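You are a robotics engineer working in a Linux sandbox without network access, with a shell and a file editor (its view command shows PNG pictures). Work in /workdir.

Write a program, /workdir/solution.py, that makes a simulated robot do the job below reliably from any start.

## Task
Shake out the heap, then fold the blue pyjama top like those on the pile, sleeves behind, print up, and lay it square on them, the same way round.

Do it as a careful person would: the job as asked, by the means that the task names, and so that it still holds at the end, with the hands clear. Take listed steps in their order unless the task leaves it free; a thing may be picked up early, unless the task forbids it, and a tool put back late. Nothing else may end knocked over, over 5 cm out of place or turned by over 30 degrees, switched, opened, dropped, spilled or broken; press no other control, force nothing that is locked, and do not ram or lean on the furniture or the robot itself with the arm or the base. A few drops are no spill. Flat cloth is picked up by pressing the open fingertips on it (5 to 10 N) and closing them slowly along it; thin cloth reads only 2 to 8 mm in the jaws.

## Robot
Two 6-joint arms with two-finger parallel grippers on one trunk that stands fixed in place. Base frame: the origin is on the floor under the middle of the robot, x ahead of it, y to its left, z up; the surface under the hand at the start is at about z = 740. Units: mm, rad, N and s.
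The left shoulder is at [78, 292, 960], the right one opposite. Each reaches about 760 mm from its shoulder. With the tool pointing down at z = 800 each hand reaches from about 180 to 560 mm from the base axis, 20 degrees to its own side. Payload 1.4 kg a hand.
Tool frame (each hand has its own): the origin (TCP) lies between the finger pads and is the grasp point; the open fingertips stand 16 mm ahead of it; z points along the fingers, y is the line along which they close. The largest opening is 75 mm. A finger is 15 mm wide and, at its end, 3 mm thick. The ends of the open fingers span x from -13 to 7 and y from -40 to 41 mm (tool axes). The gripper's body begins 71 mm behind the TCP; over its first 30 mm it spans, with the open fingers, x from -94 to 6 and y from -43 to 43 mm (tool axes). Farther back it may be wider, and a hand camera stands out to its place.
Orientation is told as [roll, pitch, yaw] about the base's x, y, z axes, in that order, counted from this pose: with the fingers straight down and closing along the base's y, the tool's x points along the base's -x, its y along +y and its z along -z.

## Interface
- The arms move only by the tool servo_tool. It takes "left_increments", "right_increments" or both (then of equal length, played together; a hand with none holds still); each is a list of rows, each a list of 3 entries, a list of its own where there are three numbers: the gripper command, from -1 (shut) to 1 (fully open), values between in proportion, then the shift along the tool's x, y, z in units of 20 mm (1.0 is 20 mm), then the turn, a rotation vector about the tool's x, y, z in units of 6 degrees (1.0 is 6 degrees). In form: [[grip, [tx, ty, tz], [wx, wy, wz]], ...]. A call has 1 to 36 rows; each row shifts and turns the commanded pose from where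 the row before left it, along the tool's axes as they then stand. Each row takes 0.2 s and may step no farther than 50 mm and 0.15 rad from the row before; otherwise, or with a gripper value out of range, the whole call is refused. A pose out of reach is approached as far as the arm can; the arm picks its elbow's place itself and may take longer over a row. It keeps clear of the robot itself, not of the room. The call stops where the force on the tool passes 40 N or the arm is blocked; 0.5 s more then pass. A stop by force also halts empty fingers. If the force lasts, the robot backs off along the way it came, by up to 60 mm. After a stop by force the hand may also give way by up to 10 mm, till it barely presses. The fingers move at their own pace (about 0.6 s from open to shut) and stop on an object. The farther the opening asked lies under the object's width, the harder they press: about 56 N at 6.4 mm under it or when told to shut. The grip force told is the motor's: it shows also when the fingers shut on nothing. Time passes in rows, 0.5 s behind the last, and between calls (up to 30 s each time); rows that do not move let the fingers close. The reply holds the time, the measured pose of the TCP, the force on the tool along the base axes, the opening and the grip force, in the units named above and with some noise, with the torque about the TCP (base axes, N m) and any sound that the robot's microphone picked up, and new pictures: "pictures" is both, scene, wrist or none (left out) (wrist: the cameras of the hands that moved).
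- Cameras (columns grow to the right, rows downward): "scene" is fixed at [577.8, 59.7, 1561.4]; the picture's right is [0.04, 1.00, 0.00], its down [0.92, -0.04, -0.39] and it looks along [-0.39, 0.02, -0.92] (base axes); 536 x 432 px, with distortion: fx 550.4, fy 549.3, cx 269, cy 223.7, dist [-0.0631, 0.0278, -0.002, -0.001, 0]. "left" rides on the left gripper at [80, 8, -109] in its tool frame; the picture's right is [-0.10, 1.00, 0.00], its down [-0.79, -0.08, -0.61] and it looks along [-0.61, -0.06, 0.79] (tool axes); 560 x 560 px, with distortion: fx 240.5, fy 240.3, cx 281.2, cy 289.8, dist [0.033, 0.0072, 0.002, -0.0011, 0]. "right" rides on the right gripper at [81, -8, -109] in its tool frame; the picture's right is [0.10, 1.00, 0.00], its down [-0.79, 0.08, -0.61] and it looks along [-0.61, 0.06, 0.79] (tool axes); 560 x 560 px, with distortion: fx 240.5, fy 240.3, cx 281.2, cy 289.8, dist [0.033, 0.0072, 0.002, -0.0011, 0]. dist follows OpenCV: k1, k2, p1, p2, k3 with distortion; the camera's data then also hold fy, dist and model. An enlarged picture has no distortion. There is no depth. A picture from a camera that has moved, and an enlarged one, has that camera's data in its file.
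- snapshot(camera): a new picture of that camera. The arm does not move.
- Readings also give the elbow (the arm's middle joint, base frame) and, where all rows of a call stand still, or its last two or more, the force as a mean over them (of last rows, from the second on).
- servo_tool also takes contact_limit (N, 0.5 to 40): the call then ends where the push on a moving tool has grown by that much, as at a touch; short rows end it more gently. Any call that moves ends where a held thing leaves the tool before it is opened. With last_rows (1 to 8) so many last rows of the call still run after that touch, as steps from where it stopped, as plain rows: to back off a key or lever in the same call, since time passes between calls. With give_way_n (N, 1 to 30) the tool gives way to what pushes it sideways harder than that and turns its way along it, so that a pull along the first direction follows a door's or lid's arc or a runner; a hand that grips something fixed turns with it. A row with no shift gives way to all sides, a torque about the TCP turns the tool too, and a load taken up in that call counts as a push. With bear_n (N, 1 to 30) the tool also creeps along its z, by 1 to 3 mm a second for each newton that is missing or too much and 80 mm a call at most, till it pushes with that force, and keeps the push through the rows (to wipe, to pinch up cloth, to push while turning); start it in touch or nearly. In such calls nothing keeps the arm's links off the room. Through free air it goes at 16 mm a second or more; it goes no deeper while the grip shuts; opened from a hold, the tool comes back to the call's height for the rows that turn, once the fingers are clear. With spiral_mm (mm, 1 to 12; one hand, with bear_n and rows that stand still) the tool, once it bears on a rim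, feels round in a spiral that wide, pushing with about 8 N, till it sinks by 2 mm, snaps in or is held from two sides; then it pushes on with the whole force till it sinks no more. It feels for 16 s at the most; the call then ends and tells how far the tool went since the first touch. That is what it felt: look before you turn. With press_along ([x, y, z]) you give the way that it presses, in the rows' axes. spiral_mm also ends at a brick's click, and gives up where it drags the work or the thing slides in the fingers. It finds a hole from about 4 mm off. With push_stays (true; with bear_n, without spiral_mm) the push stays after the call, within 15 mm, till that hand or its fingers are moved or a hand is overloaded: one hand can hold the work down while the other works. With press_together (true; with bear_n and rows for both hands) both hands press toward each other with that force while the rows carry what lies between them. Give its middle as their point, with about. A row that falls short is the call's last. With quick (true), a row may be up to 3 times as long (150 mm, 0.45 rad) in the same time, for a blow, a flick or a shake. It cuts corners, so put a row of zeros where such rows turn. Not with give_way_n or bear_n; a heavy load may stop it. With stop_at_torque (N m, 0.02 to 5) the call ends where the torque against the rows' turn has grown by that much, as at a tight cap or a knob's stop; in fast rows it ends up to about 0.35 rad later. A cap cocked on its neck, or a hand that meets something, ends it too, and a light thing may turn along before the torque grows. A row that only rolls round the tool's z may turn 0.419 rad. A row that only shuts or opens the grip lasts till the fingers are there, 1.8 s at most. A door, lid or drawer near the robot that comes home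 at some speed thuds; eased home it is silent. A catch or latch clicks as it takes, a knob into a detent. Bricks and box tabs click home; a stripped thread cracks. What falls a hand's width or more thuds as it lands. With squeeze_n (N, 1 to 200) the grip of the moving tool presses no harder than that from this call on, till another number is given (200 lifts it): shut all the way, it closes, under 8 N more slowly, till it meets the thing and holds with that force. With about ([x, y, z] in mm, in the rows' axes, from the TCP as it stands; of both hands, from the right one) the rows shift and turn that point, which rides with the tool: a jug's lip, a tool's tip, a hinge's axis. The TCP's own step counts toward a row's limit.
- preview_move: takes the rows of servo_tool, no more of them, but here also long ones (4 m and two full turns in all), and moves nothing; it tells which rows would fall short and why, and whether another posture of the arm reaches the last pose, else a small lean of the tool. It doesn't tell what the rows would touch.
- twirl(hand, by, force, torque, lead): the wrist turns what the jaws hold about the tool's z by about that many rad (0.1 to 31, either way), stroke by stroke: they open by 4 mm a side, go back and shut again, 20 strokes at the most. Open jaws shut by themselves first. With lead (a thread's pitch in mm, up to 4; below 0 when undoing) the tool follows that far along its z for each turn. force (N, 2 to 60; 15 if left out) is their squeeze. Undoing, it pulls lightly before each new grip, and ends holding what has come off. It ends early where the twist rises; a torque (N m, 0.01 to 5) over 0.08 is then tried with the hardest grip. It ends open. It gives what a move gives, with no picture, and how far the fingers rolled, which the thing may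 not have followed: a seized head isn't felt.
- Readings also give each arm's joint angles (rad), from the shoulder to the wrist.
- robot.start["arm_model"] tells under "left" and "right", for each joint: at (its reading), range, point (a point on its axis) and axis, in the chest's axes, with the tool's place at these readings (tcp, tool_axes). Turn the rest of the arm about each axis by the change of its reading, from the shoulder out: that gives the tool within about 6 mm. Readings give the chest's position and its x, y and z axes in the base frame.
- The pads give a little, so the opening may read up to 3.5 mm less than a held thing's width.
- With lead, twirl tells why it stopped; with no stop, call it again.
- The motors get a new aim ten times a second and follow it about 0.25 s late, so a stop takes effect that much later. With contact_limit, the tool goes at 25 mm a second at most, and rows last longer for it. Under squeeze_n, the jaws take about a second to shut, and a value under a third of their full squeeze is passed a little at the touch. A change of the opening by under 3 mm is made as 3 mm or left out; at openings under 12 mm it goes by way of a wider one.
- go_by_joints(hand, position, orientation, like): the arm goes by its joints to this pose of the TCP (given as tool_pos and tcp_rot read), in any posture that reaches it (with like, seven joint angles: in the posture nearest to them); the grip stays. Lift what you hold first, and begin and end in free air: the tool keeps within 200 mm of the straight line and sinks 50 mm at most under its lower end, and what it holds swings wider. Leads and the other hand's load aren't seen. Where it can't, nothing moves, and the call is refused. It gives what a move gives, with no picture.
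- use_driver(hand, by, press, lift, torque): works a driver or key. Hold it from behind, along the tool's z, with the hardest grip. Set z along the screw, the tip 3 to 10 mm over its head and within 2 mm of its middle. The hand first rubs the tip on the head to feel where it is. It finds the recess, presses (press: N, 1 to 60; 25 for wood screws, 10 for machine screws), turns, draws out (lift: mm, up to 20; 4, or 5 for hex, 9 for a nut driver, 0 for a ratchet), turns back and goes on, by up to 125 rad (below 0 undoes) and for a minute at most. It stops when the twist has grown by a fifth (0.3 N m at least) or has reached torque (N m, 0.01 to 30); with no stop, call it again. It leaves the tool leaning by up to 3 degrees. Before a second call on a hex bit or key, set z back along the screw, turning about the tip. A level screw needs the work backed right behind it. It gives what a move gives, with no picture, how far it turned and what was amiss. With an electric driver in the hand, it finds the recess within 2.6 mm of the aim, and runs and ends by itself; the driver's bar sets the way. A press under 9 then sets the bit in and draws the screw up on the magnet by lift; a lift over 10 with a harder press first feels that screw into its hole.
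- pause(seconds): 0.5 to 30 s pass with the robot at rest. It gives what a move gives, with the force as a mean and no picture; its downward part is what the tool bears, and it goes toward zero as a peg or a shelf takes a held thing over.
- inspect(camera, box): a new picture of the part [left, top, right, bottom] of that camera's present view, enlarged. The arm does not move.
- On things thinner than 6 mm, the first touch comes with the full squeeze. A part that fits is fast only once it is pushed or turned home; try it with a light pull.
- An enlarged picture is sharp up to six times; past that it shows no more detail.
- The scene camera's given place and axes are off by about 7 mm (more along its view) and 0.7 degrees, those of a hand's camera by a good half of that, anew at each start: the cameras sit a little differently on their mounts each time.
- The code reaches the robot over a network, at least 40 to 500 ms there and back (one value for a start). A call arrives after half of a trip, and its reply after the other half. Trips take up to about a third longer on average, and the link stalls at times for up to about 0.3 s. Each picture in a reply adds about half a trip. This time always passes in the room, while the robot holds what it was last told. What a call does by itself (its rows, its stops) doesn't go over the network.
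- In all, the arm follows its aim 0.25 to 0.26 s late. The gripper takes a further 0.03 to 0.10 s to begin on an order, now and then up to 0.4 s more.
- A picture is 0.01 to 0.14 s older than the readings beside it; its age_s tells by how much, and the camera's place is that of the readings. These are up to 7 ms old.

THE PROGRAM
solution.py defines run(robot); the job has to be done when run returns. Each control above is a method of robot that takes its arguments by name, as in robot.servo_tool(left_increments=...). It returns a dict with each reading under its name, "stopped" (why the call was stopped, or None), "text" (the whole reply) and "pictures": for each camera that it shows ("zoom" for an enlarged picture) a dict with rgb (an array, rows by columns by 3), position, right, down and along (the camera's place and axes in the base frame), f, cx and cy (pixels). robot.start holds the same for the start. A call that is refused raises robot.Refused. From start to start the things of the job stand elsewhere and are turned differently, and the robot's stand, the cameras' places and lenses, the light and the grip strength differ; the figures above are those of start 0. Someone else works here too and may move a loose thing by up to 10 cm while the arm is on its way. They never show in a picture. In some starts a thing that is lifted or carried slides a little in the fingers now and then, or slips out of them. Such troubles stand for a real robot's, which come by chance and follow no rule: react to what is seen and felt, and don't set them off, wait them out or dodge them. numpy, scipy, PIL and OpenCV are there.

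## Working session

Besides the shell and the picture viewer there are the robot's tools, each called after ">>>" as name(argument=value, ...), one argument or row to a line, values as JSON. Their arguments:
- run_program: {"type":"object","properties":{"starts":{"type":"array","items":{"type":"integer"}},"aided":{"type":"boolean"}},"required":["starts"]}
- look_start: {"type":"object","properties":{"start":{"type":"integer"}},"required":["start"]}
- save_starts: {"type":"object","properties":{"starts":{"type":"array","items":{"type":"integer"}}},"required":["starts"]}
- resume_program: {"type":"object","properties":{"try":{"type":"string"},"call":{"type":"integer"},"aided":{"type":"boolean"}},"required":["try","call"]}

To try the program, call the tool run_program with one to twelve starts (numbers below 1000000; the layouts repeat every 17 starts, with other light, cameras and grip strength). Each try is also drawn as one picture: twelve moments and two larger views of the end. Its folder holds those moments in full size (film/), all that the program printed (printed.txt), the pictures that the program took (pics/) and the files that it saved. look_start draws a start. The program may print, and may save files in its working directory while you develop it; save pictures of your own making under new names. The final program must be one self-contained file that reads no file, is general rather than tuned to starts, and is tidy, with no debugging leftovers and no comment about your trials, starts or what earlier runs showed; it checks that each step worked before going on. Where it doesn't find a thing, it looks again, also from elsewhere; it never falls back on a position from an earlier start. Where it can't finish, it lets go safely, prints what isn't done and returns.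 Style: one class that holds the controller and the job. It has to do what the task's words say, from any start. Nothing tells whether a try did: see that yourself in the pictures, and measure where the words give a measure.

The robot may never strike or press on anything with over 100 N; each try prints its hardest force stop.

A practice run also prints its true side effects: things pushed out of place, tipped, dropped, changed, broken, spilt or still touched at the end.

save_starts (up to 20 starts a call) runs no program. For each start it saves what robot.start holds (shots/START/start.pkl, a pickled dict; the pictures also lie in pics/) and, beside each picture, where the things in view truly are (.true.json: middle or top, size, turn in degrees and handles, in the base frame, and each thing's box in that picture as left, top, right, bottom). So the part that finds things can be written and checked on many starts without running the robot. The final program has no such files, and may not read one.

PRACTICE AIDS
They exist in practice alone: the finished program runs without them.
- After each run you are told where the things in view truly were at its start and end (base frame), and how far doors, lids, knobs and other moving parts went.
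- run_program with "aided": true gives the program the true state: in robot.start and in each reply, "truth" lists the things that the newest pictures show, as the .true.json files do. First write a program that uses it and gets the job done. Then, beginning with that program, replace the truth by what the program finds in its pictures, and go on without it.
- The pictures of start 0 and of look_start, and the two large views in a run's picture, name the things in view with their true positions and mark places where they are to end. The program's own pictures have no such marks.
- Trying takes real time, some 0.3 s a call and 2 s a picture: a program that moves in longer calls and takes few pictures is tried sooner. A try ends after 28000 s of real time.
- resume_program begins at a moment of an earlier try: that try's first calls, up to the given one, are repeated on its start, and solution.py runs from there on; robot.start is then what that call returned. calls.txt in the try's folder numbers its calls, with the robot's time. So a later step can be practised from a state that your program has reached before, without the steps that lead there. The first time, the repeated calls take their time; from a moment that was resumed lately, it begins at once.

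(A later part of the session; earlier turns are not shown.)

```bash
cd /workdir && cat dev/c_eye.py dev/d_map.py dev/e_hand.py
```

```text
    # --------------------------------------------------------------- cameras

    def view_of(self, camera, picture):
        """A picture with its lens and, for a hand's camera, the joints and the camera's seat on the tool."""
        left, _, right = np.linalg.svd(np.array([picture["right"], picture["down"], picture["along"]], float).T)
        view = dict(camera=camera, rgb=self.balanced(camera, picture["rgb"]), position=np.array(picture["position"], float),
                    rotation=left @ right, dist=np.array(picture.get("dist", np.zeros(5)), float),
                    lens=np.array([[picture["f"], 0, picture["cx"]],
                                   [0, picture.get("fy", picture["f"]), picture["cy"]], [0, 0, 1]], float))
        if camera in HANDS:
            position, rotation = self.read_pose(camera)
            view["joints"] = joints_for(camera, (position, rotation))
            view["seat"] = rotation.T @ (view["position"] - position), rotation.T @ view["rotation"]
        view["lines"] = self.find_lines(view)
        return view

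    def balanced(self, camera, rgb):
        """The picture with the pale surroundings of that camera's first picture as grey of value 1."""
        rgb = rgb.astype(np.float32)
        if camera not in self.white:
            value = rgb.mean(axis=2)
            self.white[camera] = np.median(rgb[value > np.percentile(value, 75)], axis=0)
        return rgb / self.white[camera]

    @staticmethod
    def rays(view, pixels):
        """Unit rays through pixels, in the camera's axes."""
        flat = cv2.undistortPoints(np.asarray(pixels, float).reshape(-1, 1, 2), view["lens"], view["dist"])
        rays = np.c_[flat.reshape(-1, 2), np.ones(len(flat))]
        return rays / np.linalg.norm(rays, axis=1)[:, None]

    @staticmethod
    def project(view, points):
        """Pixels at which points appear; far outside the picture for points that the lens doesn't cover."""
        local = (points - view["position"]) @ view["rotation"]
        depth = np.maximum(local[..., 2], 1e-3)
        x, y = local[..., 0] / depth, local[..., 1] / depth
        covered = x * x + y * y < 3.5
        x, y = np.where(covered, x, 2.0), np.where(covered, y, 2.0)
        k1, k2, p1, p2, k3 = view["dist"]
        r2 = x * x + y * y
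        gain = 1 + r2 * (k1 + r2 * (k2 + r2 * k3))
        u = view["lens"][0, 0] * (x * gain + 2 * p1 * x * y + p2 * (r2 + 2 * x * x)) + view["lens"][0, 2]
        v = view["lens"][1, 1] * (y * gain + p1 * (r2 + 2 * y * y) + 2 * p2 * x * y) + view["lens"][1, 2]
        return np.where(covered, u, -99).astype(np.float32), np.where(covered, v, -99).astype(np.float32)

    def find_lines(self, view):
        """Straight edges of the room: the rays to their two ends and their lengths in pixels."""
        rgb = cv2.GaussianBlur(view["rgb"], (0, 0), 0.8)
        grey = rgb.mean(axis=2)
        white = np.percentile(grey, 99)
        stretched = np.clip((grey / white - 0.25) * 340, 0, 255).astype(np.uint8)
        found = cv2.createLineSegmentDetector(0, 0.8, 0.6, 0.6).detect(stretched)[0]
        ends = np.zeros((0, 2, 2)) if found is None else found.reshape(-1, 2, 2)
        other = (rgb.max(axis=2) < 0.3 * white) | (rgb[..., 2] > 1.3 * rgb[..., 0])
        other = cv2.dilate(other.astype(np.uint8), np.ones((9, 9)))
        along = ends[:, :1] + (ends[:, 1:] - ends[:, :1]) * np.linspace(0, 1, 7)[:, None]
        on_other = ndimage.map_coordinates(other, [along[..., 1], along[..., 0]], order=0, mode="nearest")
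        length = np.linalg.norm(ends[:, 0] - ends[:, 1], axis=1)
        keep = (length > 18) & (on_other.mean(axis=1) < 0.5)
        if not keep.any():
            return np.zeros((0, 3)), np.zeros((0, 3)), np.zeros(0)
        return self.rays(view, ends[keep, 0]), self.rays(view, ends[keep, 1]), length[keep]

    @staticmethod
    def line_planes(view):
        """Normals of the planes through the camera and each line, and how far (rad) each may be off."""
        first, second, length = view["lines"]
        normals = np.cross(first, second)
        return normals / np.linalg.norm(normals, axis=1)[:, None], 0.002 + 0.35 / length

    def line_score(self, view, rotations, blur):
        """How well the lines run along the room's axes under each camera-to-room rotation."""
        normals, error = self.line_planes(view)
        off = np.abs(np.einsum("mij,nj->mni", rotations, normals)).min(axis=2)
        return (np.sqrt(view["lines"][2]) * np.exp(-0.5 * (off / np.hypot(error, blur)) ** 2)).sum(axis=1)

    def align(self, view, guess, leeway, blurs):
        """Refines a camera-to-room rotation on the lines; gives it with its information matrix."""
        normals, error = self.line_planes(view)
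        rotation = guess
        for blur in blurs:
            turned = normals @ rotation.T
            axis = np.abs(turned).argmin(axis=1)
            off, spread = turned[np.arange(len(turned)), axis], np.hypot(error, blur)
            weight = 1 / spread ** 2 / (1 + (off / spread / 2) ** 2) ** 2
            slope = np.cross(turned, np.eye(3)[axis])
            information = slope.T @ (slope * weight[:, None]) + np.eye(3) / leeway ** 2
            pull = slope.T @ (weight * off) + to_rotvec(rotation @ guess.T) / leeway ** 2
            rotation = from_rotvec(-np.linalg.solve(information, pull)) @ rotation
        return rotation, information

    def camera_pose(self, view, wrist_error, mount_error):
        position, rotation = pose_for(view["camera"], view["joints"] + wrist_error)
        seat = view["seat"][0] + self.seat_error[view["camera"]]
        return position + rotation @ seat, rotation @ from_rotvec(mount_error) @ view["seat"][1]

    def seat_camera(self, hand, views):
        """Finds where a camera truly sits on its hand from where the open fingertips show in its views."""
        views = [view for view in views if view["camera"] == hand]
        grey = np.max([cv2.GaussianBlur(view["rgb"].mean(axis=2), (0, 0), 0.6) for view in views], axis=0)
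        seat, rotation = views[0]["seat"]
        on_tool = dict(views[0], position=seat, rotation=from_rotvec(self.mount_error[hand]) @ rotation)
        tips = []
        for side in (-1, 1):
            grid = Frame((0, side * OPEN_TIP[1]), 0, (-35, 30), (-18, 18), 0.25)
            patch = cv2.remap(grey, *self.project(on_tool, grid.points(OPEN_TIP[2])), cv2.INTER_LINEAR)
            finger = grid.cells(patch <= (np.percentile(patch, 3) + np.percentile(patch, 80)) / 2)
            tips.append(at_height(grid.xy(*finger[finger[:, 0] > finger[:, 0].max() - 2].mean(axis=0)), OPEN_TIP[2]))
        scale = 2 * OPEN_TIP[1] / np.linalg.norm(tips[1] - tips[0])
        error = OPEN_TIP * (1, 0, 1) - scale * (np.mean(tips, axis=0) - seat) - seat
        if np.linalg.norm(error) < 20:
            self.seat_error[hand] = error

    def calibrate(self, views):
        """Finds the room's yaw and the offsets of the wrist joints from the room's straight lines."""
        views = [view for view in views if view["camera"] in HANDS and len(view["lines"][2]) > 10]
        span = np.radians(np.arange(-7.5, 7.6, 1.5))
        leans = from_rotvec(np.stack(np.meshgrid(span, span, [0.0]), -1).reshape(-1, 3))
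        yaws = np.arange(-45, 45, 1.5)
        tries = np.array([turn(2, -yaw) for yaw in yaws])[:, None] @ leans
        scores = [self.line_score(view, tries.reshape(-1, 3, 3) @ view["rotation"], 0.012).reshape(len(yaws), -1)
                  for view in views]
        yaw = yaws[np.argmax(ndimage.gaussian_filter1d(sum(score.max(axis=1) for score in scores), 1, mode="wrap"))]
        tries = (np.array([turn(2, -yaw - step) for step in np.arange(-6, 6.1, 1.5)])[:, None] @ leans).reshape(-1, 3, 3)
        measured = []
        for view in views:
            guesses = tries @ view["rotation"]
            best = np.argsort(-self.line_score(view, guesses, 0.012))[:6]
            fits = [self.align(view, guess, 0.07, (0.02, 0.012, 0.008, 0.004, 0.002, 0, 0)) for guess in guesses[best]]
            rotation, information = max(fits, key=lambda fit: self.line_score(view, fit[0][None], 0.002)[0])
            spread = np.linalg.inv(information) + np.eye(3) * np.radians(0.25) ** 2
            measured.append((view, rotation, np.linalg.cholesky(np.linalg.inv(spread)).T))

        def unpack(values, hand):
            own = values[1 + 6 * HANDS.index(hand):][:6]
            return np.r_[0, 0, 0, own[:3]], own[3:]

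        def misfit(values):
            parts = [values[1:] / np.radians([3, 3, 3, 0.4, 0.4, 0.4] * 2)]
            for view, rotation, weight in measured:
                modelled = turn(2, -values[0]) @ self.camera_pose(view, *unpack(values, view["camera"]))[1]
                off = weight @ to_rotvec(rotation @ modelled.T)
                parts.append(off / (1 + off @ off / 9) ** 0.4)
            return np.concatenate(parts)

        fit = least_squares(misfit, np.r_[yaw, np.zeros(12)], x_scale=np.r_[1, np.full(12, 0.02)])
        self.room_yaw = fit.x[0]
        for hand in HANDS:
            self.wrist_error[hand], self.mount_error[hand] = unpack(fit.x, hand)
            self.seat_camera(hand, views)

    def locate(self, view):
        """Gives a view its true place and axes."""
        to_room = turn(2, -self.room_yaw)
        if view["camera"] in HANDS:
            hand = view["camera"]
            _, rotation = self.camera_pose(view, self.wrist_error[hand], self.mount_error[hand])
            refined = to_room.T @ self.align(view, to_room @ rotation, 0.007, (0.015, 0.008, 0.004, 0.002, 0))[0]
            sag = to_rotvec(refined @ rotation.T)[:2] @ unit(np.degrees(view["joints"][0]) + 90)
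            wrist_error = self.wrist_error[hand] + [0, 0, 0, sag, 0, 0]
            view["position"] = self.camera_pose(view, wrist_error, self.mount_error[hand])[0]
            view["rotation"] = refined
        return view
    @staticmethod
    def colours(view):
        """Masks of a picture, by name: the blue top, the pile, its top garment, the print's moon and the robot's parts."""
        def filled(mask):
            return ndimage.binary_fill_holes(cv2.morphologyEx(mask.astype(np.uint8), cv2.MORPH_CLOSE, np.ones((3, 3))))

        if "masks" not in view:
            rgb = cv2.GaussianBlur(view["rgb"], (0, 0), 0.7)
            red, green, blue = rgb.transpose(2, 0, 1)
            ground = (blue > 1.45 * red + 0.015) & (blue > 1.15 * green)
            coloured = rgb.max(axis=2) > 1.5 * rgb.min(axis=2) + 0.03
            top, moon = filled(ground), (red > 1.4 * blue + 0.02) & (green > 0.75 * red) & (green < red)
            dark = ~top & ~coloured & (rgb.max(axis=2) < 0.4)
            dark = cv2.dilate(cv2.morphologyEx(dark.astype(np.uint8), cv2.MORPH_OPEN, np.ones((4, 4))), np.ones((7, 7))) > 0
            enclosed = cv2.morphologyEx((ground | dark).astype(np.uint8), cv2.MORPH_CLOSE, np.ones((21, 21))) > 0
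            view["masks"] = dict(top=top, pile=filled(coloured | ground), upper=filled(red > 1.9 * blue + 0.02) & ~top, moon=moon,
                                 print=moon | enclosed & (red > 0.75 * blue) & ~dark, clear=~dark)
        return view["masks"]

    def on_grid(self, view, grid, z, *names):
        """Which cells of a grid at height z a view shows, and which of them lie in the named masks."""
        masks, (u, v) = self.colours(view), self.project(view, grid.points(z))
        return [cv2.remap(masks["clear"].astype(np.uint8), u, v, cv2.INTER_NEAREST) > 0] + [
            cv2.remap(masks[name].astype(np.float32), u, v, cv2.INTER_LINEAR, borderMode=cv2.BORDER_REPLICATE) > 0.5
            for name in names]

    def outline_shift(self, view, outline, point, spread):
        """How far an outline lies off near a point in a close view, and how well it then fits."""
        grid, mask, z, _ = outline
        patch = Frame(point, 0, *[(-2 * spread, 2 * spread)] * 2, 1.0)
        seen, blue = self.on_grid(view, patch, z, "top")
        wider = Frame(point, 0, *[(-2 * spread - 24, 2 * spread + 24)] * 2, 1.0)
        cells = (grid.st(wider.points(z)) - (grid.s[0], grid.t[0])) / grid.cell
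        known = ndimage.map_coordinates(mask.astype(np.float32), cells.transpose(2, 0, 1), order=1)
        weight = seen * np.exp(-np.add.outer(patch.s ** 2, patch.t ** 2) / (2 * spread ** 2))
        if weight.sum() < 300:
            return np.zeros(2), 1.0
        match = cv2.matchTemplate(2 * known - 1, (weight * (2 * blue - 1) / weight.sum()).astype(np.float32), cv2.TM_CCORR)
        shifts = np.stack(np.meshgrid(*[np.arange(24, -25, -1.0)] * 2, indexing="ij"), axis=-1)
        best = np.unravel_index(np.argmax(match - 3.3e-3 / spread * (shifts ** 2).sum(axis=2)), match.shape)
        return shifts[best], float(match[best])

    def patches(self, views, grid, heights, name):
        """The patches of a grid that lie in a mask at each height and in each view that shows them, largest first."""
        inside, outside = np.zeros(grid.shape, bool), np.zeros(grid.shape, bool)
        for view, z in itertools.product(views, heights):
            seen, within = self.on_grid(view, grid, z, name)
            inside |= seen & within
            outside |= seen & ~within
        labels = ndimage.label(ndimage.binary_opening(inside & ~outside))[0]
        order = np.argsort(-np.bincount(labels.ravel())[1:])[:6]
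        return [ndimage.binary_fill_holes(labels == index + 1) for index in order]

    def silhouette(self, views, grid, z):
        """The cells of a grid at height z that the blue top covers."""
        return (self.patches(views, grid, [z], "top") + [np.zeros(grid.shape, bool)])[0]

    def match(self, view, name, heights, pattern, guess, shift, twist):
        """How well a pattern fits a mask at all of some heights near a guessed frame, and the frame where it fits best."""
        half = len(pattern) // 2
        grid = guess.grid(*[(-shift - 2 * half, shift + 2 * half + 1)] * 2)
        seen, inside = np.all([self.on_grid(view, grid, z, name) for z in heights], axis=0)
        picture = cv2.GaussianBlur((seen * (2.0 * inside - 1)).astype(np.float32), (0, 0), 0.8)
        turned = (cv2.warpAffine(pattern, cv2.getRotationMatrix2D((half, half), angle, 1), pattern.shape)
                  for angle in range(-twist, twist + 1, 2))
        fits = np.array([cv2.matchTemplate(picture, weights, cv2.TM_CCORR) for weights in turned])
        peak = np.maximum(fits - fits.max() + 0.06, 0)
        labels = ndimage.label(peak)[0]
        angle, s, t = ndimage.center_of_mass(peak * (labels == labels.flat[fits.argmax()]))
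        return fits.max(), guess.moved(grid.cell * s - shift, grid.cell * t - shift, 2 * angle - twist)

    def print_frame(self, view, guess, z, shift=120, twist=30):
        """The garment's frame near a guess, from its print at height z, or None if the view doesn't show enough of it."""
        score, frame = self.match(view, "print", [z], print_pattern(), guess.moved(*MOON), shift, twist)
        return frame.moved(*-MOON) if score > 0.2 else None

    def pictures_from(self, poses):
        self.travel(poses, pictures="wrist")
        return [self.locate(self.view_of(hand, self.reply["pictures"][hand])) for hand in poses]

    def look(self, centre, back=260.0, height=1110.0):
        """The views of both hands' cameras from where they overlook a place."""
        radii = {hand: np.clip(np.linalg.norm(centre - ARM_BASE[hand][:2]) - back, 200, 420) for hand in HANDS}
        return self.pictures_from({hand: radial_pose(hand, radii[hand], azimuth(hand, centre), height, 27) for hand in HANDS})

    def look_down(self, centre, hand="right", height=1120.0):
        """The view of one hand's camera from as nearly above a place as its arm gets."""
        radius, outward = np.linalg.norm(centre - ARM_BASE[hand][:2]), azimuth(hand, centre)
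        for back in range(20, 600, 20):
            rotation = attitude(outward, np.degrees(np.arctan2(back, height - PILE_Z)) - 14)
            pose = at_height(centre - back * unit(outward), height) - rotation @ CAMERA, rotation
            if back > radius - 250 or self.strains({hand: pose})[0].max() < 4:
                return self.pictures_from({hand: pose})[0]
        raise Unfinished("a place is too far away to be seen")


    # ---------------------------------------------------------------- grasps

    def grasps_at(self, points, closing, twist=15.0, reversal=0.0):
        """Poses with level fingertips at points that close about along a bearing, or None.

        reversal is what it costs a hand to point its y axis against the bearing.
        """
        choices = []
        for hand, point in points.items():
            outward = azimuth(hand, point)
            off = wrap(closing - 90 - outward, 180)
            offs = [off] + ([off - np.sign(off) * 180] if abs(off) > 55 else [])
            choices.append([(attitude(outward + off, 5), attitude(outward + off / 2, 20)) for off in offs])
        options = [self.arranged(points, *({hand: own[part] for hand, own in zip(points, choice)} for part in (0, 1)),
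                                 twist=twist, level=0.04, pile=self.pile, rises=(0, 50))
                   for choice in itertools.product(*choices)]
        cost, poses = min(options, key=lambda option: option[0] + reversal * sum(
            rotation[:2, 1] @ unit(closing) < 0 for _, rotation in option[1].values()))
        return poses if np.isfinite(cost) else None

    def ways_through(self, stations, turned=0.0, heading=None, twist=15.0):
        """Poses through stations ({hand: fingertip point}, tilt) for hands that turn their load by so many degrees.

        The fingers lean toward the heading, or away from the arm's base.
        """
        last = {hand: self.aim(hand)[1] for hand in stations[0][0]}
        closings = {hand: bearing(rotation[:, 1]) + turned for hand, rotation in last.items()}
        ways = {hand: [] for hand in last}
        for points, tilt in stations:
            toward = {hand: azimuth(hand, point) if heading is None else heading for hand, point in points.items()}
            wishes = {hand: attitude(toward[hand], tilt, closings[hand] - 90 - toward[hand]) for hand in points}
            for hand, pose in self.fitted(points, wishes, last, twist).items():
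                ways[hand].append(pose)
                last[hand] = pose[1]
        return ways

    def close_view(self, hand):
        view = self.view_of(hand, self.reply["pictures"][hand])
        view["position"], view["rotation"] = self.camera_pose(view, self.wrist_error[hand], self.mount_error[hand])
        return view

    def corrections(self, grasps, outline, spread, by_print):
        """From hands above their grasps: by how much each has to shift to meet the outline as planned.

        Along the bearing by_print, each goes by where its own camera saw the print.
        """
        shifts = {}
        for hand in grasps:
            view, point = self.close_view(hand), tips_of(grasps[hand])
            shift, match = self.outline_shift(view, outline, point, spread)
            if match < 0.55:
                raise Setback("the top no longer lies as it was seen")
            slant = (point - view["position"])[:2] / (view["position"][2] - point[2])
            shifts[hand] = shift - slant * (slant @ shift) / (slant @ slant + 0.5) if match > 0.8 else np.zeros(2)
            if by_print is not None:
                shifts[hand] += unit(by_print) * (unit(by_print) @ (self.print_offsets.get(hand, 0) - shifts[hand]))
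            self.note("shift", hand, shift, shifts[hand], round(match, 2))
        return shifts

    def press_and_close(self, grasps, opening, force):
        """Lowers the open fingertips on cloth, presses, and closes them along it."""
        if not self.move({hand: (position + at_height(-16 * rotation[:2, 2], 22), rotation)
                          for hand, (position, rotation) in grasps.items()}, step=30, settle=2):
            return
        paths = {}
        for hand in grasps:
            position, rotation = self.aim(hand)
            aim = position + at_height(0.7 * np.clip(position - self.pose(hand)[0], -12, 12), -22)
            paths[hand] = [(aim - UP * sink, rotation, opening) for sink in (-4, 6, 12, 12)]
        if not self.play(paths):
            return
        for hand in grasps:
            position, rotation = self.aim(hand)
            give = np.sum((position - ARM_BASE[hand])[:2] ** 2) / ARM_STIFFNESS
            aim = at_height(position, self.pose(hand)[0][2] - np.clip(force * give, 9, 30))
            paths[hand] = [(aim, rotation, opening * share) for share in (1, 1, 0)]
        self.play(paths)

    def pinch(self, grasps, outline, opening, hover=70.0, force=7.0, spread=22, by_print=None):
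        """Pinches up cloth with each hand, after a close look at it; a hand that misses tries again, wider and harder."""
        if grasps is None:
            raise Setback("the top cannot be reached as it lies")
        missing = grasps
        for attempt in range(3):
            for hand in missing:
                self.opening[hand] = opening + 8 * attempt
            if self.travel({hand: raised(pose, hover) for hand, pose in missing.items()}, pictures="wrist"):
                if attempt == 0:
                    shifts = self.corrections(grasps, outline, spread, by_print)
                    missing = grasps = {hand: (pose[0] + at_height(shifts[hand], 0), pose[1]) for hand, pose in grasps.items()}
                self.press_and_close(missing, opening + 8 * attempt, force + 1.5 * attempt)
            missing = {hand: pose for hand, pose in missing.items() if not self.holds(hand)}
            if not missing:
                return grasps
            self.note("missed", list(missing))
            self.jaws(missing, opening)
        raise Setback("a pinch finds no cloth")

    def carry(self, ways, **options):
        """Moves hands that hold cloth, and checks that they still do; after a stop they go on from the nearest pose."""
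        ways = {hand: way if isinstance(way, list) else [way] for hand, way in ways.items()}
        for _ in range(3):
            done = self.move(ways, **options)
            if not all(self.holds(hand) for hand in ways):
                raise Setback("the cloth slipped out of a hand")
            if done:
                return
            nearest = np.argmin(sum(np.linalg.norm([pose[0] - self.pose(hand)[0] for pose in way], axis=1) for hand, way in ways.items()))
            ways, options = {hand: way[nearest:] for hand, way in ways.items()}, dict(options, step=20)
        raise Setback("an arm was stopped")

    def hands_apart(self):
        return np.linalg.norm(np.subtract(*(tips_of(self.pose(hand)) for hand in HANDS))[:2])

    def let_go(self, hands=HANDS, opening=26.0, rise=70.0):
        self.jaws(hands, opening)
        self.move(self.ways_through([({hand: tips_of(self.aim(hand)) + UP * rise for hand in hands}, 10)], twist=40))

    def shake(self, stroke, times):
        aims = {hand: self.aim(hand) for hand in HANDS}
        self.play({hand: [(position - UP * share * stroke, rotation, 0.0) for share in [1, 0] * times]
                   for hand, (position, rotation) in aims.items()}, quick=True)

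    @staticmethod
    def abreast(frame, stations, width, floor=TABLE_Z):
        """Stations of both hands side by side, from (s, height over the floor, tilt) in a frame."""
        return [({hand: at_height(frame.xy(s, side * width / 2), floor + height) for hand, side in zip(HANDS, (1, -1))}, tilt)
                for s, height, tilt in stations]

    def pair(self, frame, stations, width, toe_in, spins=(0, 0)):
        """Poses of both hands abreast that lean along a frame's heading, turned toward each other by toe_in."""
        return {hand: [self.eased(hand, on_tips(points[hand], attitude(frame.heading - side * toe_in, tilt, spin)))
                       for points, tilt in self.abreast(frame, stations, width)]
                for hand, side, spin in zip(HANDS, (1, -1), spins)}
```

```bash
cd /workdir && cat dev/f_room.py dev/g_pile.py
```

```text
    # ------------------------------------------------------------------ room

    def survey(self):
        """Calibrates the cameras, and finds the heap, the pile and the table; gives the heap's outline."""
        views = [self.view_of(hand, self.reply["pictures"][hand]) for hand in HANDS]
        for left, right in SURVEY:
            self.travel({"left": radial_pose("left", *left), "right": radial_pose("right", *right)}, pictures="wrist")
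            views += [self.view_of(hand, self.reply["pictures"][hand]) for hand in HANDS]
        self.calibrate(views)
        views = [self.locate(view) for view in views]
        self.home = self.pile = self.see_pile(Frame(next(self.search(views, "upper", PILE_Z, ["right"])), 0))
        outline = self.find_top(views[2:])
        self.find_table(views, np.array([self.home.origin, self.cells_of(outline).mean(axis=0)]))
        return outline

    def search(self, views, name, z, hands):
        """Gives the middles of a mask's patches within reach of hands: first those in views, then looking round."""
        grid = Frame((0, 0), 0, (-400, 900), (-1150, 1000), 5.0)
        near = np.any([np.linalg.norm(grid.points(z) - ARM_BASE[hand], axis=2) < 850 for hand in hands], axis=0)
        for left, right in ((0, -95), (45, -50), (-30, 0), (None, None)):
            for patch in self.patches(views, grid, [z], name):
                if 6000 < patch.sum() * grid.cell ** 2 < 160000 and near[patch].mean() > 0.7:
                    yield grid.cells(patch).mean(axis=0)
            if left is not None:
                views = self.pictures_from({"left": radial_pose("left", 240, left, 1130, 18),
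                                            "right": radial_pose("right", 240, right, 1130, 12)})
        raise Unfinished("the %s is not to be seen" % ("blue top" if name == "top" else "pile"))

    def find_top(self, views, z=TABLE_Z + 4):
        """The outline of the blue top; looks again until the views show all of it."""
        for back in (260, 340, 180):
            grid = Frame(next(self.search(views, "top", z, HANDS)), 0)
            mask = self.silhouette(views, grid, z)
            seen = np.any([self.on_grid(view, grid, z)[0] for view in views], axis=0)
            if mask.any() and seen[ndimage.binary_dilation(mask, iterations=3)].mean() > 0.995:
                break
            views = self.look(grid.origin, back)
        return Outline(grid, mask, z, views)

    @staticmethod
    def cells_of(outline):
        return outline.grid.xy(*outline.grid.cells(outline.mask).T)

    def pile_in(self, view, frame, covered):
        """The pile's frame (toward the collars) near a guessed one, or None if a view doesn't show enough of it."""
        name, heights, half = (("pile", (TABLE_Z + 10, PILE_Z + 18), (110, 92)) if covered else
                               ("upper", (PILE_Z - 12, PILE_Z - 2), (104, 85)))
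        for shift, twist in ((120, 44 if covered else 90), (20, 16)):
            score, frame = self.match(view, name, heights, box_pattern(half), frame, shift, twist)
        grid = frame.grid((-100, 100), (-80, 80))
        moon = grid.cells(self.on_grid(view, grid, heights[1], "moon")[1])
        self.note("pile score", round(float(score), 2), len(moon))
        if score < 0.55 or len(moon) < 100:
            return None
        frame = frame.moved(0, 0, 180 * (moon[:, 0].mean() > 0))
        return Frame(frame.origin, wrap(frame.heading))

    def see_pile(self, guess, covered=False, hand="right"):
        """The pile's frame, seen from above; looks again, and then round the table, if it isn't near a guess."""
        view = self.look_down(guess.origin, hand)
        others = self.search([view], "top" if covered else "upper", PILE_Z, [hand])
        while not (found := self.pile_in(view, guess, covered)):
            guess = Frame(next(others), guess.heading)
            view = self.look_down(guess.origin, hand)
        return found

    def find_table(self, views, things):
        """Finds the table's edges as the nearest sharp lines along the room's axes beyond things that lie on it."""
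        ends = []
        for view in views:
            rays = np.stack(view["lines"][:2], axis=1) @ view["rotation"].T
            rays = rays[(rays[..., 2] < -0.2).all(axis=1) & (view["lines"][2] > 30)]
            points = view["position"] - rays / rays[..., 2:] * (view["position"][2] - TABLE_Z)
            shares = np.linspace(0.1, 0.9, 9)[:, None]
            u, v = self.project(view, points[:, :1] * shares + points[:, 1:] * (1 - shares))
            step = cv2.morphologyEx(cv2.GaussianBlur(view["rgb"].mean(axis=2), (0, 0), 1), cv2.MORPH_GRADIENT, np.ones((5, 5)))
            ends.append(points[np.median(ndimage.map_coordinates(step, [v, u], order=1), axis=1) > 0.05, :, :2])
        ends = np.concatenate(ends)
        ends = ends[np.linalg.norm(ends[:, :, None] - things, axis=3).max(axis=1).min(axis=1) > 260]
        self.table = []
        for heading in self.room_yaw + np.arange(4) * 90:
            outward, along = Frame((0, 0), heading).st(ends).transpose(2, 1, 0)
            inside = Frame((0, 0), heading).st(things)
            keep = (np.ptp(outward, axis=0) < 0.05 * np.ptp(along, axis=0)) & (outward[0] > inside[:, 0].max() + 90)
            lengths = np.ptp(np.clip(along, inside[:, 1].min() - 130, inside[:, 1].max() + 130), axis=0)[keep]
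            offsets = outward.mean(axis=0)[keep]
            edges = offsets[(np.abs(offsets[:, None] - offsets) < 12) @ lengths > 250]
            self.table.append((unit(heading), np.median(edges[edges < edges.min() + 20]) if len(edges) else inside[:, 0].max() + 150))

    def on_table(self, xy):
        """How far points lie inside the table's edges."""
        return np.min([edge - xy @ outward for outward, edge in self.table], axis=0)

    def off_walls(self, xy):
        """How far points lie from the table's edges that face away from the robot; a wall may stand there."""
        return np.min([edge - xy @ outward for outward, edge in self.table if edge > 0], axis=0)

    @staticmethod
    def off_pile(xy, origin, heading):
        """How far points lie outside a pile at a place."""
        along, across = ((np.abs(((xy - origin) * unit(heading + turned)).sum(axis=-1))) for turned in (0, 90))
        return np.maximum(along - PILE_HALF[0], across - PILE_HALF[1])

    def places(self, usual, most_twist, cloth, reaches, avoid=None):
        """Places near the usual one (x, y, heading) for a step, best first: costs, origins, headings and cloth points.

        cloth lists points (s, t) on both sides, with the most that each may overhang the table; they stay off the pile
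        to avoid. reaches gives, for each hand, points (s, t) with their easy and utmost distance from its base, and
        their easy and least distance from the box to keep out of.
        """
        x, y, twist = np.mgrid[-144:205:12, -384:385:12, -30:31:5].reshape(3, -1)
        origins = np.c_[x, y] + usual[:2]
        headings = usual[2] + twist + np.mean([azimuth(hand, origins) - azimuth(hand, usual[:2]) for hand in HANDS], axis=0)

        def placed(s, t):
            return origins + s[..., None] * unit(headings) + t[..., None] * unit(headings + 90)

        s, t, overhang = np.array([(s, side * t, overhang) for s, t, overhang in cloth for side in (1, -1)]).T[..., None]
        cloth = placed(s, t)
        costs = (np.hypot(x, y) / 100) ** 2 + (twist / 12) ** 2 + hardship(twist, 0, most_twist)
        costs += hardship(self.on_table(cloth), np.maximum(35 - overhang, 10), -overhang).sum(axis=0)
        if avoid:
            costs += hardship(self.off_pile(cloth, avoid.origin, avoid.heading), 45, 10).sum(axis=0)
        for hand, points in reaches.items():
            s, t, *limits = np.array(points).T[..., None]
            costs += (hardship(np.linalg.norm(placed(s, t) - ARM_BASE[hand][:2], axis=2), *limits[:2])
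                      + hardship(off_box(placed(s, t), KEEP_OUT), *limits[2:])).sum(axis=0)
        best = np.argsort(costs)[:2000]
        return costs[best], origins[best], headings[best], cloth[:, best]

    def plan_layout(self):
        """Chooses where the top is spread, where it is folded in half, and where the pile takes it."""
        reaches = {hand: [(160, side * 250, 710, 750, 30, 0), (-155, side * 250, 640, 660, 60, 15), (120, side * 135, 630, 660, 30, 0),
                          (215, side * 135, 735, 765, 30, 0), (-188, side * 135, 640, 660, 45, 5)]
                   for hand, side in zip(HANDS, (1, -1))}
        cloth = [(-190, 155, 40), (-110, 215, 80), (0, 150, -15), (70, 200, 70), (125, 150, 0), (200, 55, 30)]
        _, origins, headings, _ = self.places((500, -10, 0), 60, cloth, reaches, self.home)
        self.spread_at = Frame(origins[0], headings[0]).moved(-500, 0)
        reaches = {"left": [(-104, 140, 630, 660, 45, 10), (176, 140, 730, 765, 60, 30), (-92, -86, 590, 640, 80, 30)],
                   "right": [(-104, -140, 630, 660, 90, 20), (176, -140, 730, 765, 60, 30), (68, -86, 545, 610, 80, 30)]}
        cloth = [(-114, 160, 80), (-50, 190, 100), (10, 200, 100), (60, 160, 60), (90, 110, 10), (114, 55, 10), (114, 0, 10), (-105, 90, 10)]
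        costs, origins, headings, cloth = self.places((530, 126, -55), 35, cloth, reaches, self.home)
        reaches = {"left": [(-80, -80, 630, 740, 90, 30), (-80, 103, 720, 770, 30, 0)],
                   "right": [(75, -80, 620, 650, 75, 30), (0, 0, 550, 600, 110, 70)]}
        pile_costs, piles, pile_headings, _ = self.places((480, -210, -60), 15, [(*PILE_HALF, 40), (*-PILE_HALF, 40)], reaches)
        pile_costs = pile_costs + 0.7 * self.push_costs((480, -210, -60))(np.c_[piles, pile_headings][None])[0]
        clear = np.min([self.off_pile(points[:, None], piles, pile_headings) for points in cloth[4:14]], axis=0)
        costs = costs[:, None] + pile_costs + hardship(clear, 45, 5)
        half, pile = np.unravel_index(costs.argmin(), costs.shape)
        self.halve_at = Frame(origins[half], headings[half]).moved(-114, 0)
        self.pile_at = Frame(piles[pile], pile_headings[pile])
        self.note("costs", round(costs.min()), half, pile)

    # ------------------------------------------------------------------ pile

    def draw_pile(self, pile, goal):
        """Presses the right hand's open fingertips on the pile and slides it round the arm's base toward a frame."""
        base = ARM_BASE["right"][:2]
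        first, last = pile.origin - base, goal.origin - base
        swing = wrap(bearing(last) - bearing(first))
        grip = pile.st(pile.origin - np.clip(np.linalg.norm(first) - 520, 0, 85) * unit(bearing(first)))
        twist = swing + np.clip(wrap(goal.heading - pile.heading - swing), -125, 125) * (0.6 if np.linalg.norm(first) > 650 else 1)
        # The pile turns along only while it slides, so a short way goes by a detour.
        way, detour = [], np.clip(40 + 1.5 * abs(twist) - np.linalg.norm(last - first) / 2, 0, 70)
        for share in np.linspace(0, 1, int(np.linalg.norm(last - first) / 70 + abs(twist) / 40 + detour / 30) + 2):
            radius = np.linalg.norm(first) * (1 - share) + np.linalg.norm(last) * share
            radius += (max(radius - detour, 370) - radius) * np.sin(np.pi * share)
            frame = Frame(base + radius * unit(bearing(first) + swing * share), pile.heading + twist * share)
            heading = bearing(first) + (swing - twist) * (0.1 if np.linalg.norm(first) > 650 else 0.3) + twist * share
            cost, poses = self.arranged({"right": at_height(frame.xy(*grip), PILE_Z)}, {"right": attitude(heading, 0)},
                                        {"right": way[-1][1] if way else attitude(heading, 20)}, twist=3, level=0.02)
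            if np.isinf(cost):
                break
            way.append(poses["right"])
        if len(way) < 2:
            raise Unfinished("the pile is out of reach")
        self.opening["right"] = 75.0
        if not self.travel({"right": raised(way[0], 50)}):
            return
        self.move({"right": raised(way[0], 5)}, step=25, settle=1)
        lag = np.clip(self.pose("right")[0][2] - way[0][0][2] - 5, -8, 8)
        self.move({"right": raised(way[0], -36 - lag)}, step=15, settle=1)
        start, sunk = self.pose("right")[0], self.aim("right")[0][2] - way[0][0][2]
        if self.move({"right": [raised(pose, sunk) for pose in way[1:]]}, step=22, settle=1):
            short = (way[-1][0] - way[0][0]) - (self.pose("right")[0] - start)
            self.move({"right": (self.aim("right")[0] + at_height(short, 0), way[-1][1])}, step=22, settle=1)
        position, rotation = self.pose("right")
        self.move({"right": [(at_height(position, self.aim("right")[0][2]), rotation), (position + UP * 70, rotation)]}, step=30)

    def fetch_pile(self):
        """Slides the pile to where both hands reach it."""
        self.park("left")
        self.home = self.pile = self.see_pile(self.pile)
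        for leeway in (1.0, 1.0, 1.0, 1.3, 1.6):
            self.draw_pile(self.pile, self.pile_at)
            self.pile = self.see_pile(self.pile_at)
            off, turned = self.pile_at.offset_of(self.pile)
            if off < 40 * leeway and turned < 20 * leeway:
                return
        raise Unfinished("the pile does not come within reach of both hands")

    def pushes(self, states, kinds):
        """For piles (x, y, heading) and pushes on a side (offsets along it, slants, lengths): the piles after them,
        the fingertips' first and last places, the mean bearings into the side, and what they cost each hand.
        """
        side, offset, slant, length = (part.ravel() for part in np.meshgrid(np.arange(4), *kinds))
        normal = states[0, 2] + 90 * side
        depth, half = PILE_HALF[side % 2] + 2, PILE_HALF[1 - side % 2]
        along, turned = offset * half, np.zeros(len(side))
        first = states[:, None, :2] - depth[:, None] * unit(normal) + along[:, None] * unit(normal + 90)
        last = first + length[:, None] * unit(normal + slant)
        # The pile swings out ahead of the fingertips against the table's friction, and they slip a little along its side.
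        for _ in range(12):
            inward, sideways = unit(slant - turned).T * length / 12
            swing = -(along * inward + depth * sideways * PUSH_GRIP) / (PILE_GYRATION ** 2 + along ** 2 + depth ** 2 * PUSH_GRIP)
            along, turned = along + (1 - PUSH_GRIP) * (sideways + swing * depth), turned + np.degrees(swing)
        middle = last + depth[:, None] * unit(normal + turned) - along[:, None] * unit(normal + turned + 90)
        fits = (np.abs(slant - turned) < 36) & (np.abs(turned) < 42) & (np.abs(along) < 0.8 * half)
        fits = fits & (self.on_table(middle) > np.minimum(75, self.on_table(states[:, None, :2]) + 1))
        fits = {hand: fits.copy() for hand in HANDS}
        for hand, point in itertools.product(HANDS, (first - 40 * unit(normal), last)):
            radial = point - ARM_BASE[hand][:2]
            radius = np.linalg.norm(radial, axis=2)
            outward = (radial * unit(normal)).sum(axis=2) / radius
            fits[hand] &= (radius < np.minimum(588 + 135 * outward, 650)) & (radius > 220 + 30 * outward)
            fits[hand] &= (off_box(point - 30 * unit(normal), KEEP_OUT) > 12) & (self.on_table(point) > 10)
            for back in (0, 120):
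                fits[hand] &= self.off_walls(point - back * unit(normal) + 45 * radial / radius[..., None]) > 55
        efforts = {hand: np.where(fits[hand], PUSH_EFFORT[hand], np.float32("inf")) for hand in HANDS}
        return np.dstack([middle, states[:, 2:] + turned]), first, last, normal + turned / 2, efforts

    def misplacement(self, states):
        """How bad it is to leave piles (x, y, heading) as they lie, in pushes."""
        off = np.linalg.norm(states[..., :2] - self.home.origin, axis=-1)
        return np.minimum((off / 12) ** 2 + (wrap(states[..., 2] - self.home.heading) / 8) ** 2, 60)

    def push_costs(self, near):
        """A function that tells for piles (x, y, heading) near one about how many pushes it takes to bring them home."""
        home = np.array([*self.home.origin, self.home.heading])
        here = np.array([*near[:2], home[2] + wrap(near[2] - home[2])])
        cell, border = np.array([20.0, 20.0, 7.5]), np.array([8, 8, 5])
        low = np.floor(np.minimum(here - home, 0) / cell) - border
        shape = (np.ceil(np.maximum(here - home, 0) / cell) + border - low + 1).astype(int)
        states = home + (np.moveaxis(np.indices(shape), 0, -1) + low) * cell

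        def indices(states):
            return np.moveaxis(np.dstack([states[..., :2] - home[:2], wrap(states[..., 2] - home[2])]) / cell - low, -1, 0)

        targets = []
        for layer in states.transpose(2, 0, 1, 3):
            outcomes, *_, efforts = self.pushes(layer.reshape(-1, 3), ([-0.65, -0.35, 0, 0.35, 0.65], [-18, 0, 18], [40, 90, 160]))
            cells = np.ravel_multi_index(indices(outcomes).round().astype(int), shape, mode="clip").astype(np.int32)
            targets.append((cells, np.minimum(*efforts.values())))
        staying = costs = self.misplacement(states)
        for _ in range(12):
            likely = ndimage.gaussian_filter(costs, (0.55, 0.55, 0.75), mode="constant", cval=60.0)
            moving = np.stack([(effort + likely.ravel()[cells]).min(axis=1) for cells, effort in targets], axis=1)
            costs = np.minimum(staying, moving.reshape(shape))
        return lambda states: np.minimum(self.misplacement(states) + 0.5,
                                         ndimage.map_coordinates(likely, indices(states), order=1, cval=60.0))

    def push_way(self, hand, first, last, normal):
        """Poses for a push with the shut fingers, whose front stands nearly upright, or None."""
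        poses, count = [], int(np.linalg.norm(last - first) / 32) + 2
        spin = azimuth(hand, first) - normal
        for point in [first - 40 * unit(normal), first - 20 * unit(normal), *np.linspace(first, last, count)]:
            wish = attitude(normal, PUSH_LEAN + (FINGER_SLANTS @ unit(spin)).max(), spin)
            cost, found = self.arranged({hand: at_height(point, PUSH_Z)}, {hand: wish},
                                        {hand: poses[-1][1] if poses else wish}, twist=30, lean=8, rises=(0,) if poses else (0, 90))
            pose = found[hand]
            edges = np.c_[np.tan(np.radians(FINGER_SLANTS)), np.ones(4)] @ pose[1].T
            centres = spheres(hand, pose, joints_for(hand, pose))[:, :2]
            if (np.isinf(cost) or (edges[:, :2] @ unit(normal) / edges[:, 2]).max() > 0.06
                    or (self.off_walls(centres) - SPHERE_RADIUS).min() < -12):
                return None
            poses.append(pose)
            spin = bearing(pose[1][:, 1]) - 90 - normal
        return poses

    def push_pile(self, hand, way):
        """Moves the shut fingertips along a way just over the table, each joint led by what its friction holds back."""
        if hand == "left":
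            self.park("right")
        self.opening[hand] = 0.0
        above = raised(way[0], 90)
        done = self.travel({hand: above})
        lead, lag, before, heights = np.zeros(6), np.zeros(3), joints_for(hand, above), []
        for pose in [raised(way[0], 8)] + way[1:] + way[-1:]:
            joints = joints_for(hand, pose)
            lead = np.clip(lead + 6 * (joints - before), -JOINT_LAG, JOINT_LAG)
            position, rotation = pose_for(hand, joints + lead - JOINT_SAG)
            done = done and self.play(self.rows_through({hand: [(position - lag, rotation)]}, PUSH_STEP))
            off = self.pose(hand)[0] - pose[0]
            lag, before = np.clip(lag + off * (0.4, 0.4, 0.7 if off[2] < 0 else PUSH_GAIN), -14, (14, 14, 8)), joints
            heights.append(round(off[2]))
        self.note("heights", heights)
        self.last_push = [tips_of(way[0]), tips_of(way[2]), tips_of(way[-1]), tips_of(self.pose(hand)), way[-1][1]]
        position, rotation = self.pose(hand)
        self.move({hand: [(position + (way[0][0] - way[2][0]) * 0.6 + UP * rise, rotation) for rise in (15, 100)]}, step=30)
        self.opening[hand] = 75.0
        if hand == "left":
            self.park("left")

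    def next_push(self, pile, futile):
        """The best push for the pile, as a hand, its way and the frame that it leads to; None if none is worth it.

        futile lists the places where pushes began that led nowhere.
        """
        state = np.array([[*pile.origin, pile.heading]])
        staying = self.misplacement(state)[0]
        outcomes, firsts, lasts, normals, efforts = self.pushes(
            state, (np.linspace(-0.65, 0.65, 11), np.linspace(-20, 20, 9), [20, 30] * int(staying < 15) + [40, 60, 90, 125, 160]))
        fresh = np.all([np.linalg.norm(firsts[0] - point, axis=1) > 45 for point in futile], axis=0)
        values, choices = np.where(fresh, self.pushes_home(outcomes)[0], np.inf), []
        for hand in HANDS:
            own = values + efforts[hand][0]
            best = own.reshape(44, -1).argmin(axis=1) + np.arange(0, len(own), len(own) // 44)
            choices += [(own[index], hand, index) for index in best if own[index] < staying]
        for _, hand, index in sorted(choices):
            if way := self.push_way(hand, firsts[0, index], lasts[0, index], normals[index]):
                return hand, way, Frame(outcomes[0, index], outcomes[0, index, 2])
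        return None

    def return_pile(self, covered):
        """Pushes the pile back to where it lay."""
        self.park("left")
        self.pushes_home = self.push_costs([*self.pile.origin, self.pile.heading])
        # A top that overhangs the pile makes it seem shifted, by as much wherever it lies.
        seen, futile = self.see_pile(self.pile, covered), []
        seeming = np.clip([*seen.st(self.pile.origin), wrap(self.pile.heading - seen.heading)], (-20, -20, -5), (20, 20, 5))
        self.pile = seen.moved(*seeming)
        for _ in range(20):
            self.note("pile at", self.pile.origin, round(self.pile.heading), "off", self.home.st(self.pile.origin), round(wrap(self.pile.heading - self.home.heading)))
            push = self.next_push(self.pile, futile)
            if push is None:
                break
            hand, way, expected = push
            self.note("push to", hand, expected.origin, round(expected.heading))
            self.push_pile(hand, way)
            before, self.pile = self.pile, self.see_pile(expected, covered).moved(*seeming)
            futile = futile + [tips_of(way[2])[:2]] if np.dot(before.offset_of(self.pile), (1, 2)) < 12 else []
        off, turned = self.home.offset_of(self.pile)
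        if off > 40 or turned > 24:
            raise Unfinished("the pile is %d mm and %d degrees from where it lay" % (off, turned))
```

```bash
cd /workdir && OMP_NUM_THREADS=1 timeout 500 python3 dev/fake.py 34 2>&1 | tail -5; tail -5 tmp/dry_start34/log.txt
```

```text
34 t 201 gap [ 15. 113.] pushes 0 []
t 193.9 real 22 [''] | l [ 303 -159  910] e[0 0 0] F[ 0  1 -1] g25.0 | r [ 409 -373  911] e[0 0 0] F[0 0 0] g25.0
t 197.6 real 22 [''] | l [ 290  300 1090] e[0 0 0] F[ 0  1 -1] g25.0
t 199.1 real 22 [''] | r [ 412 -241 1024] e[0 0 0] F[0 0 0] g25.0
RESULT [-220.  108.] [-194.  186.] area 1348
t 200.6 real 22 [''] | r [ 290 -300 1090] e[0 0 0] F[0 0 0] g25.0
```

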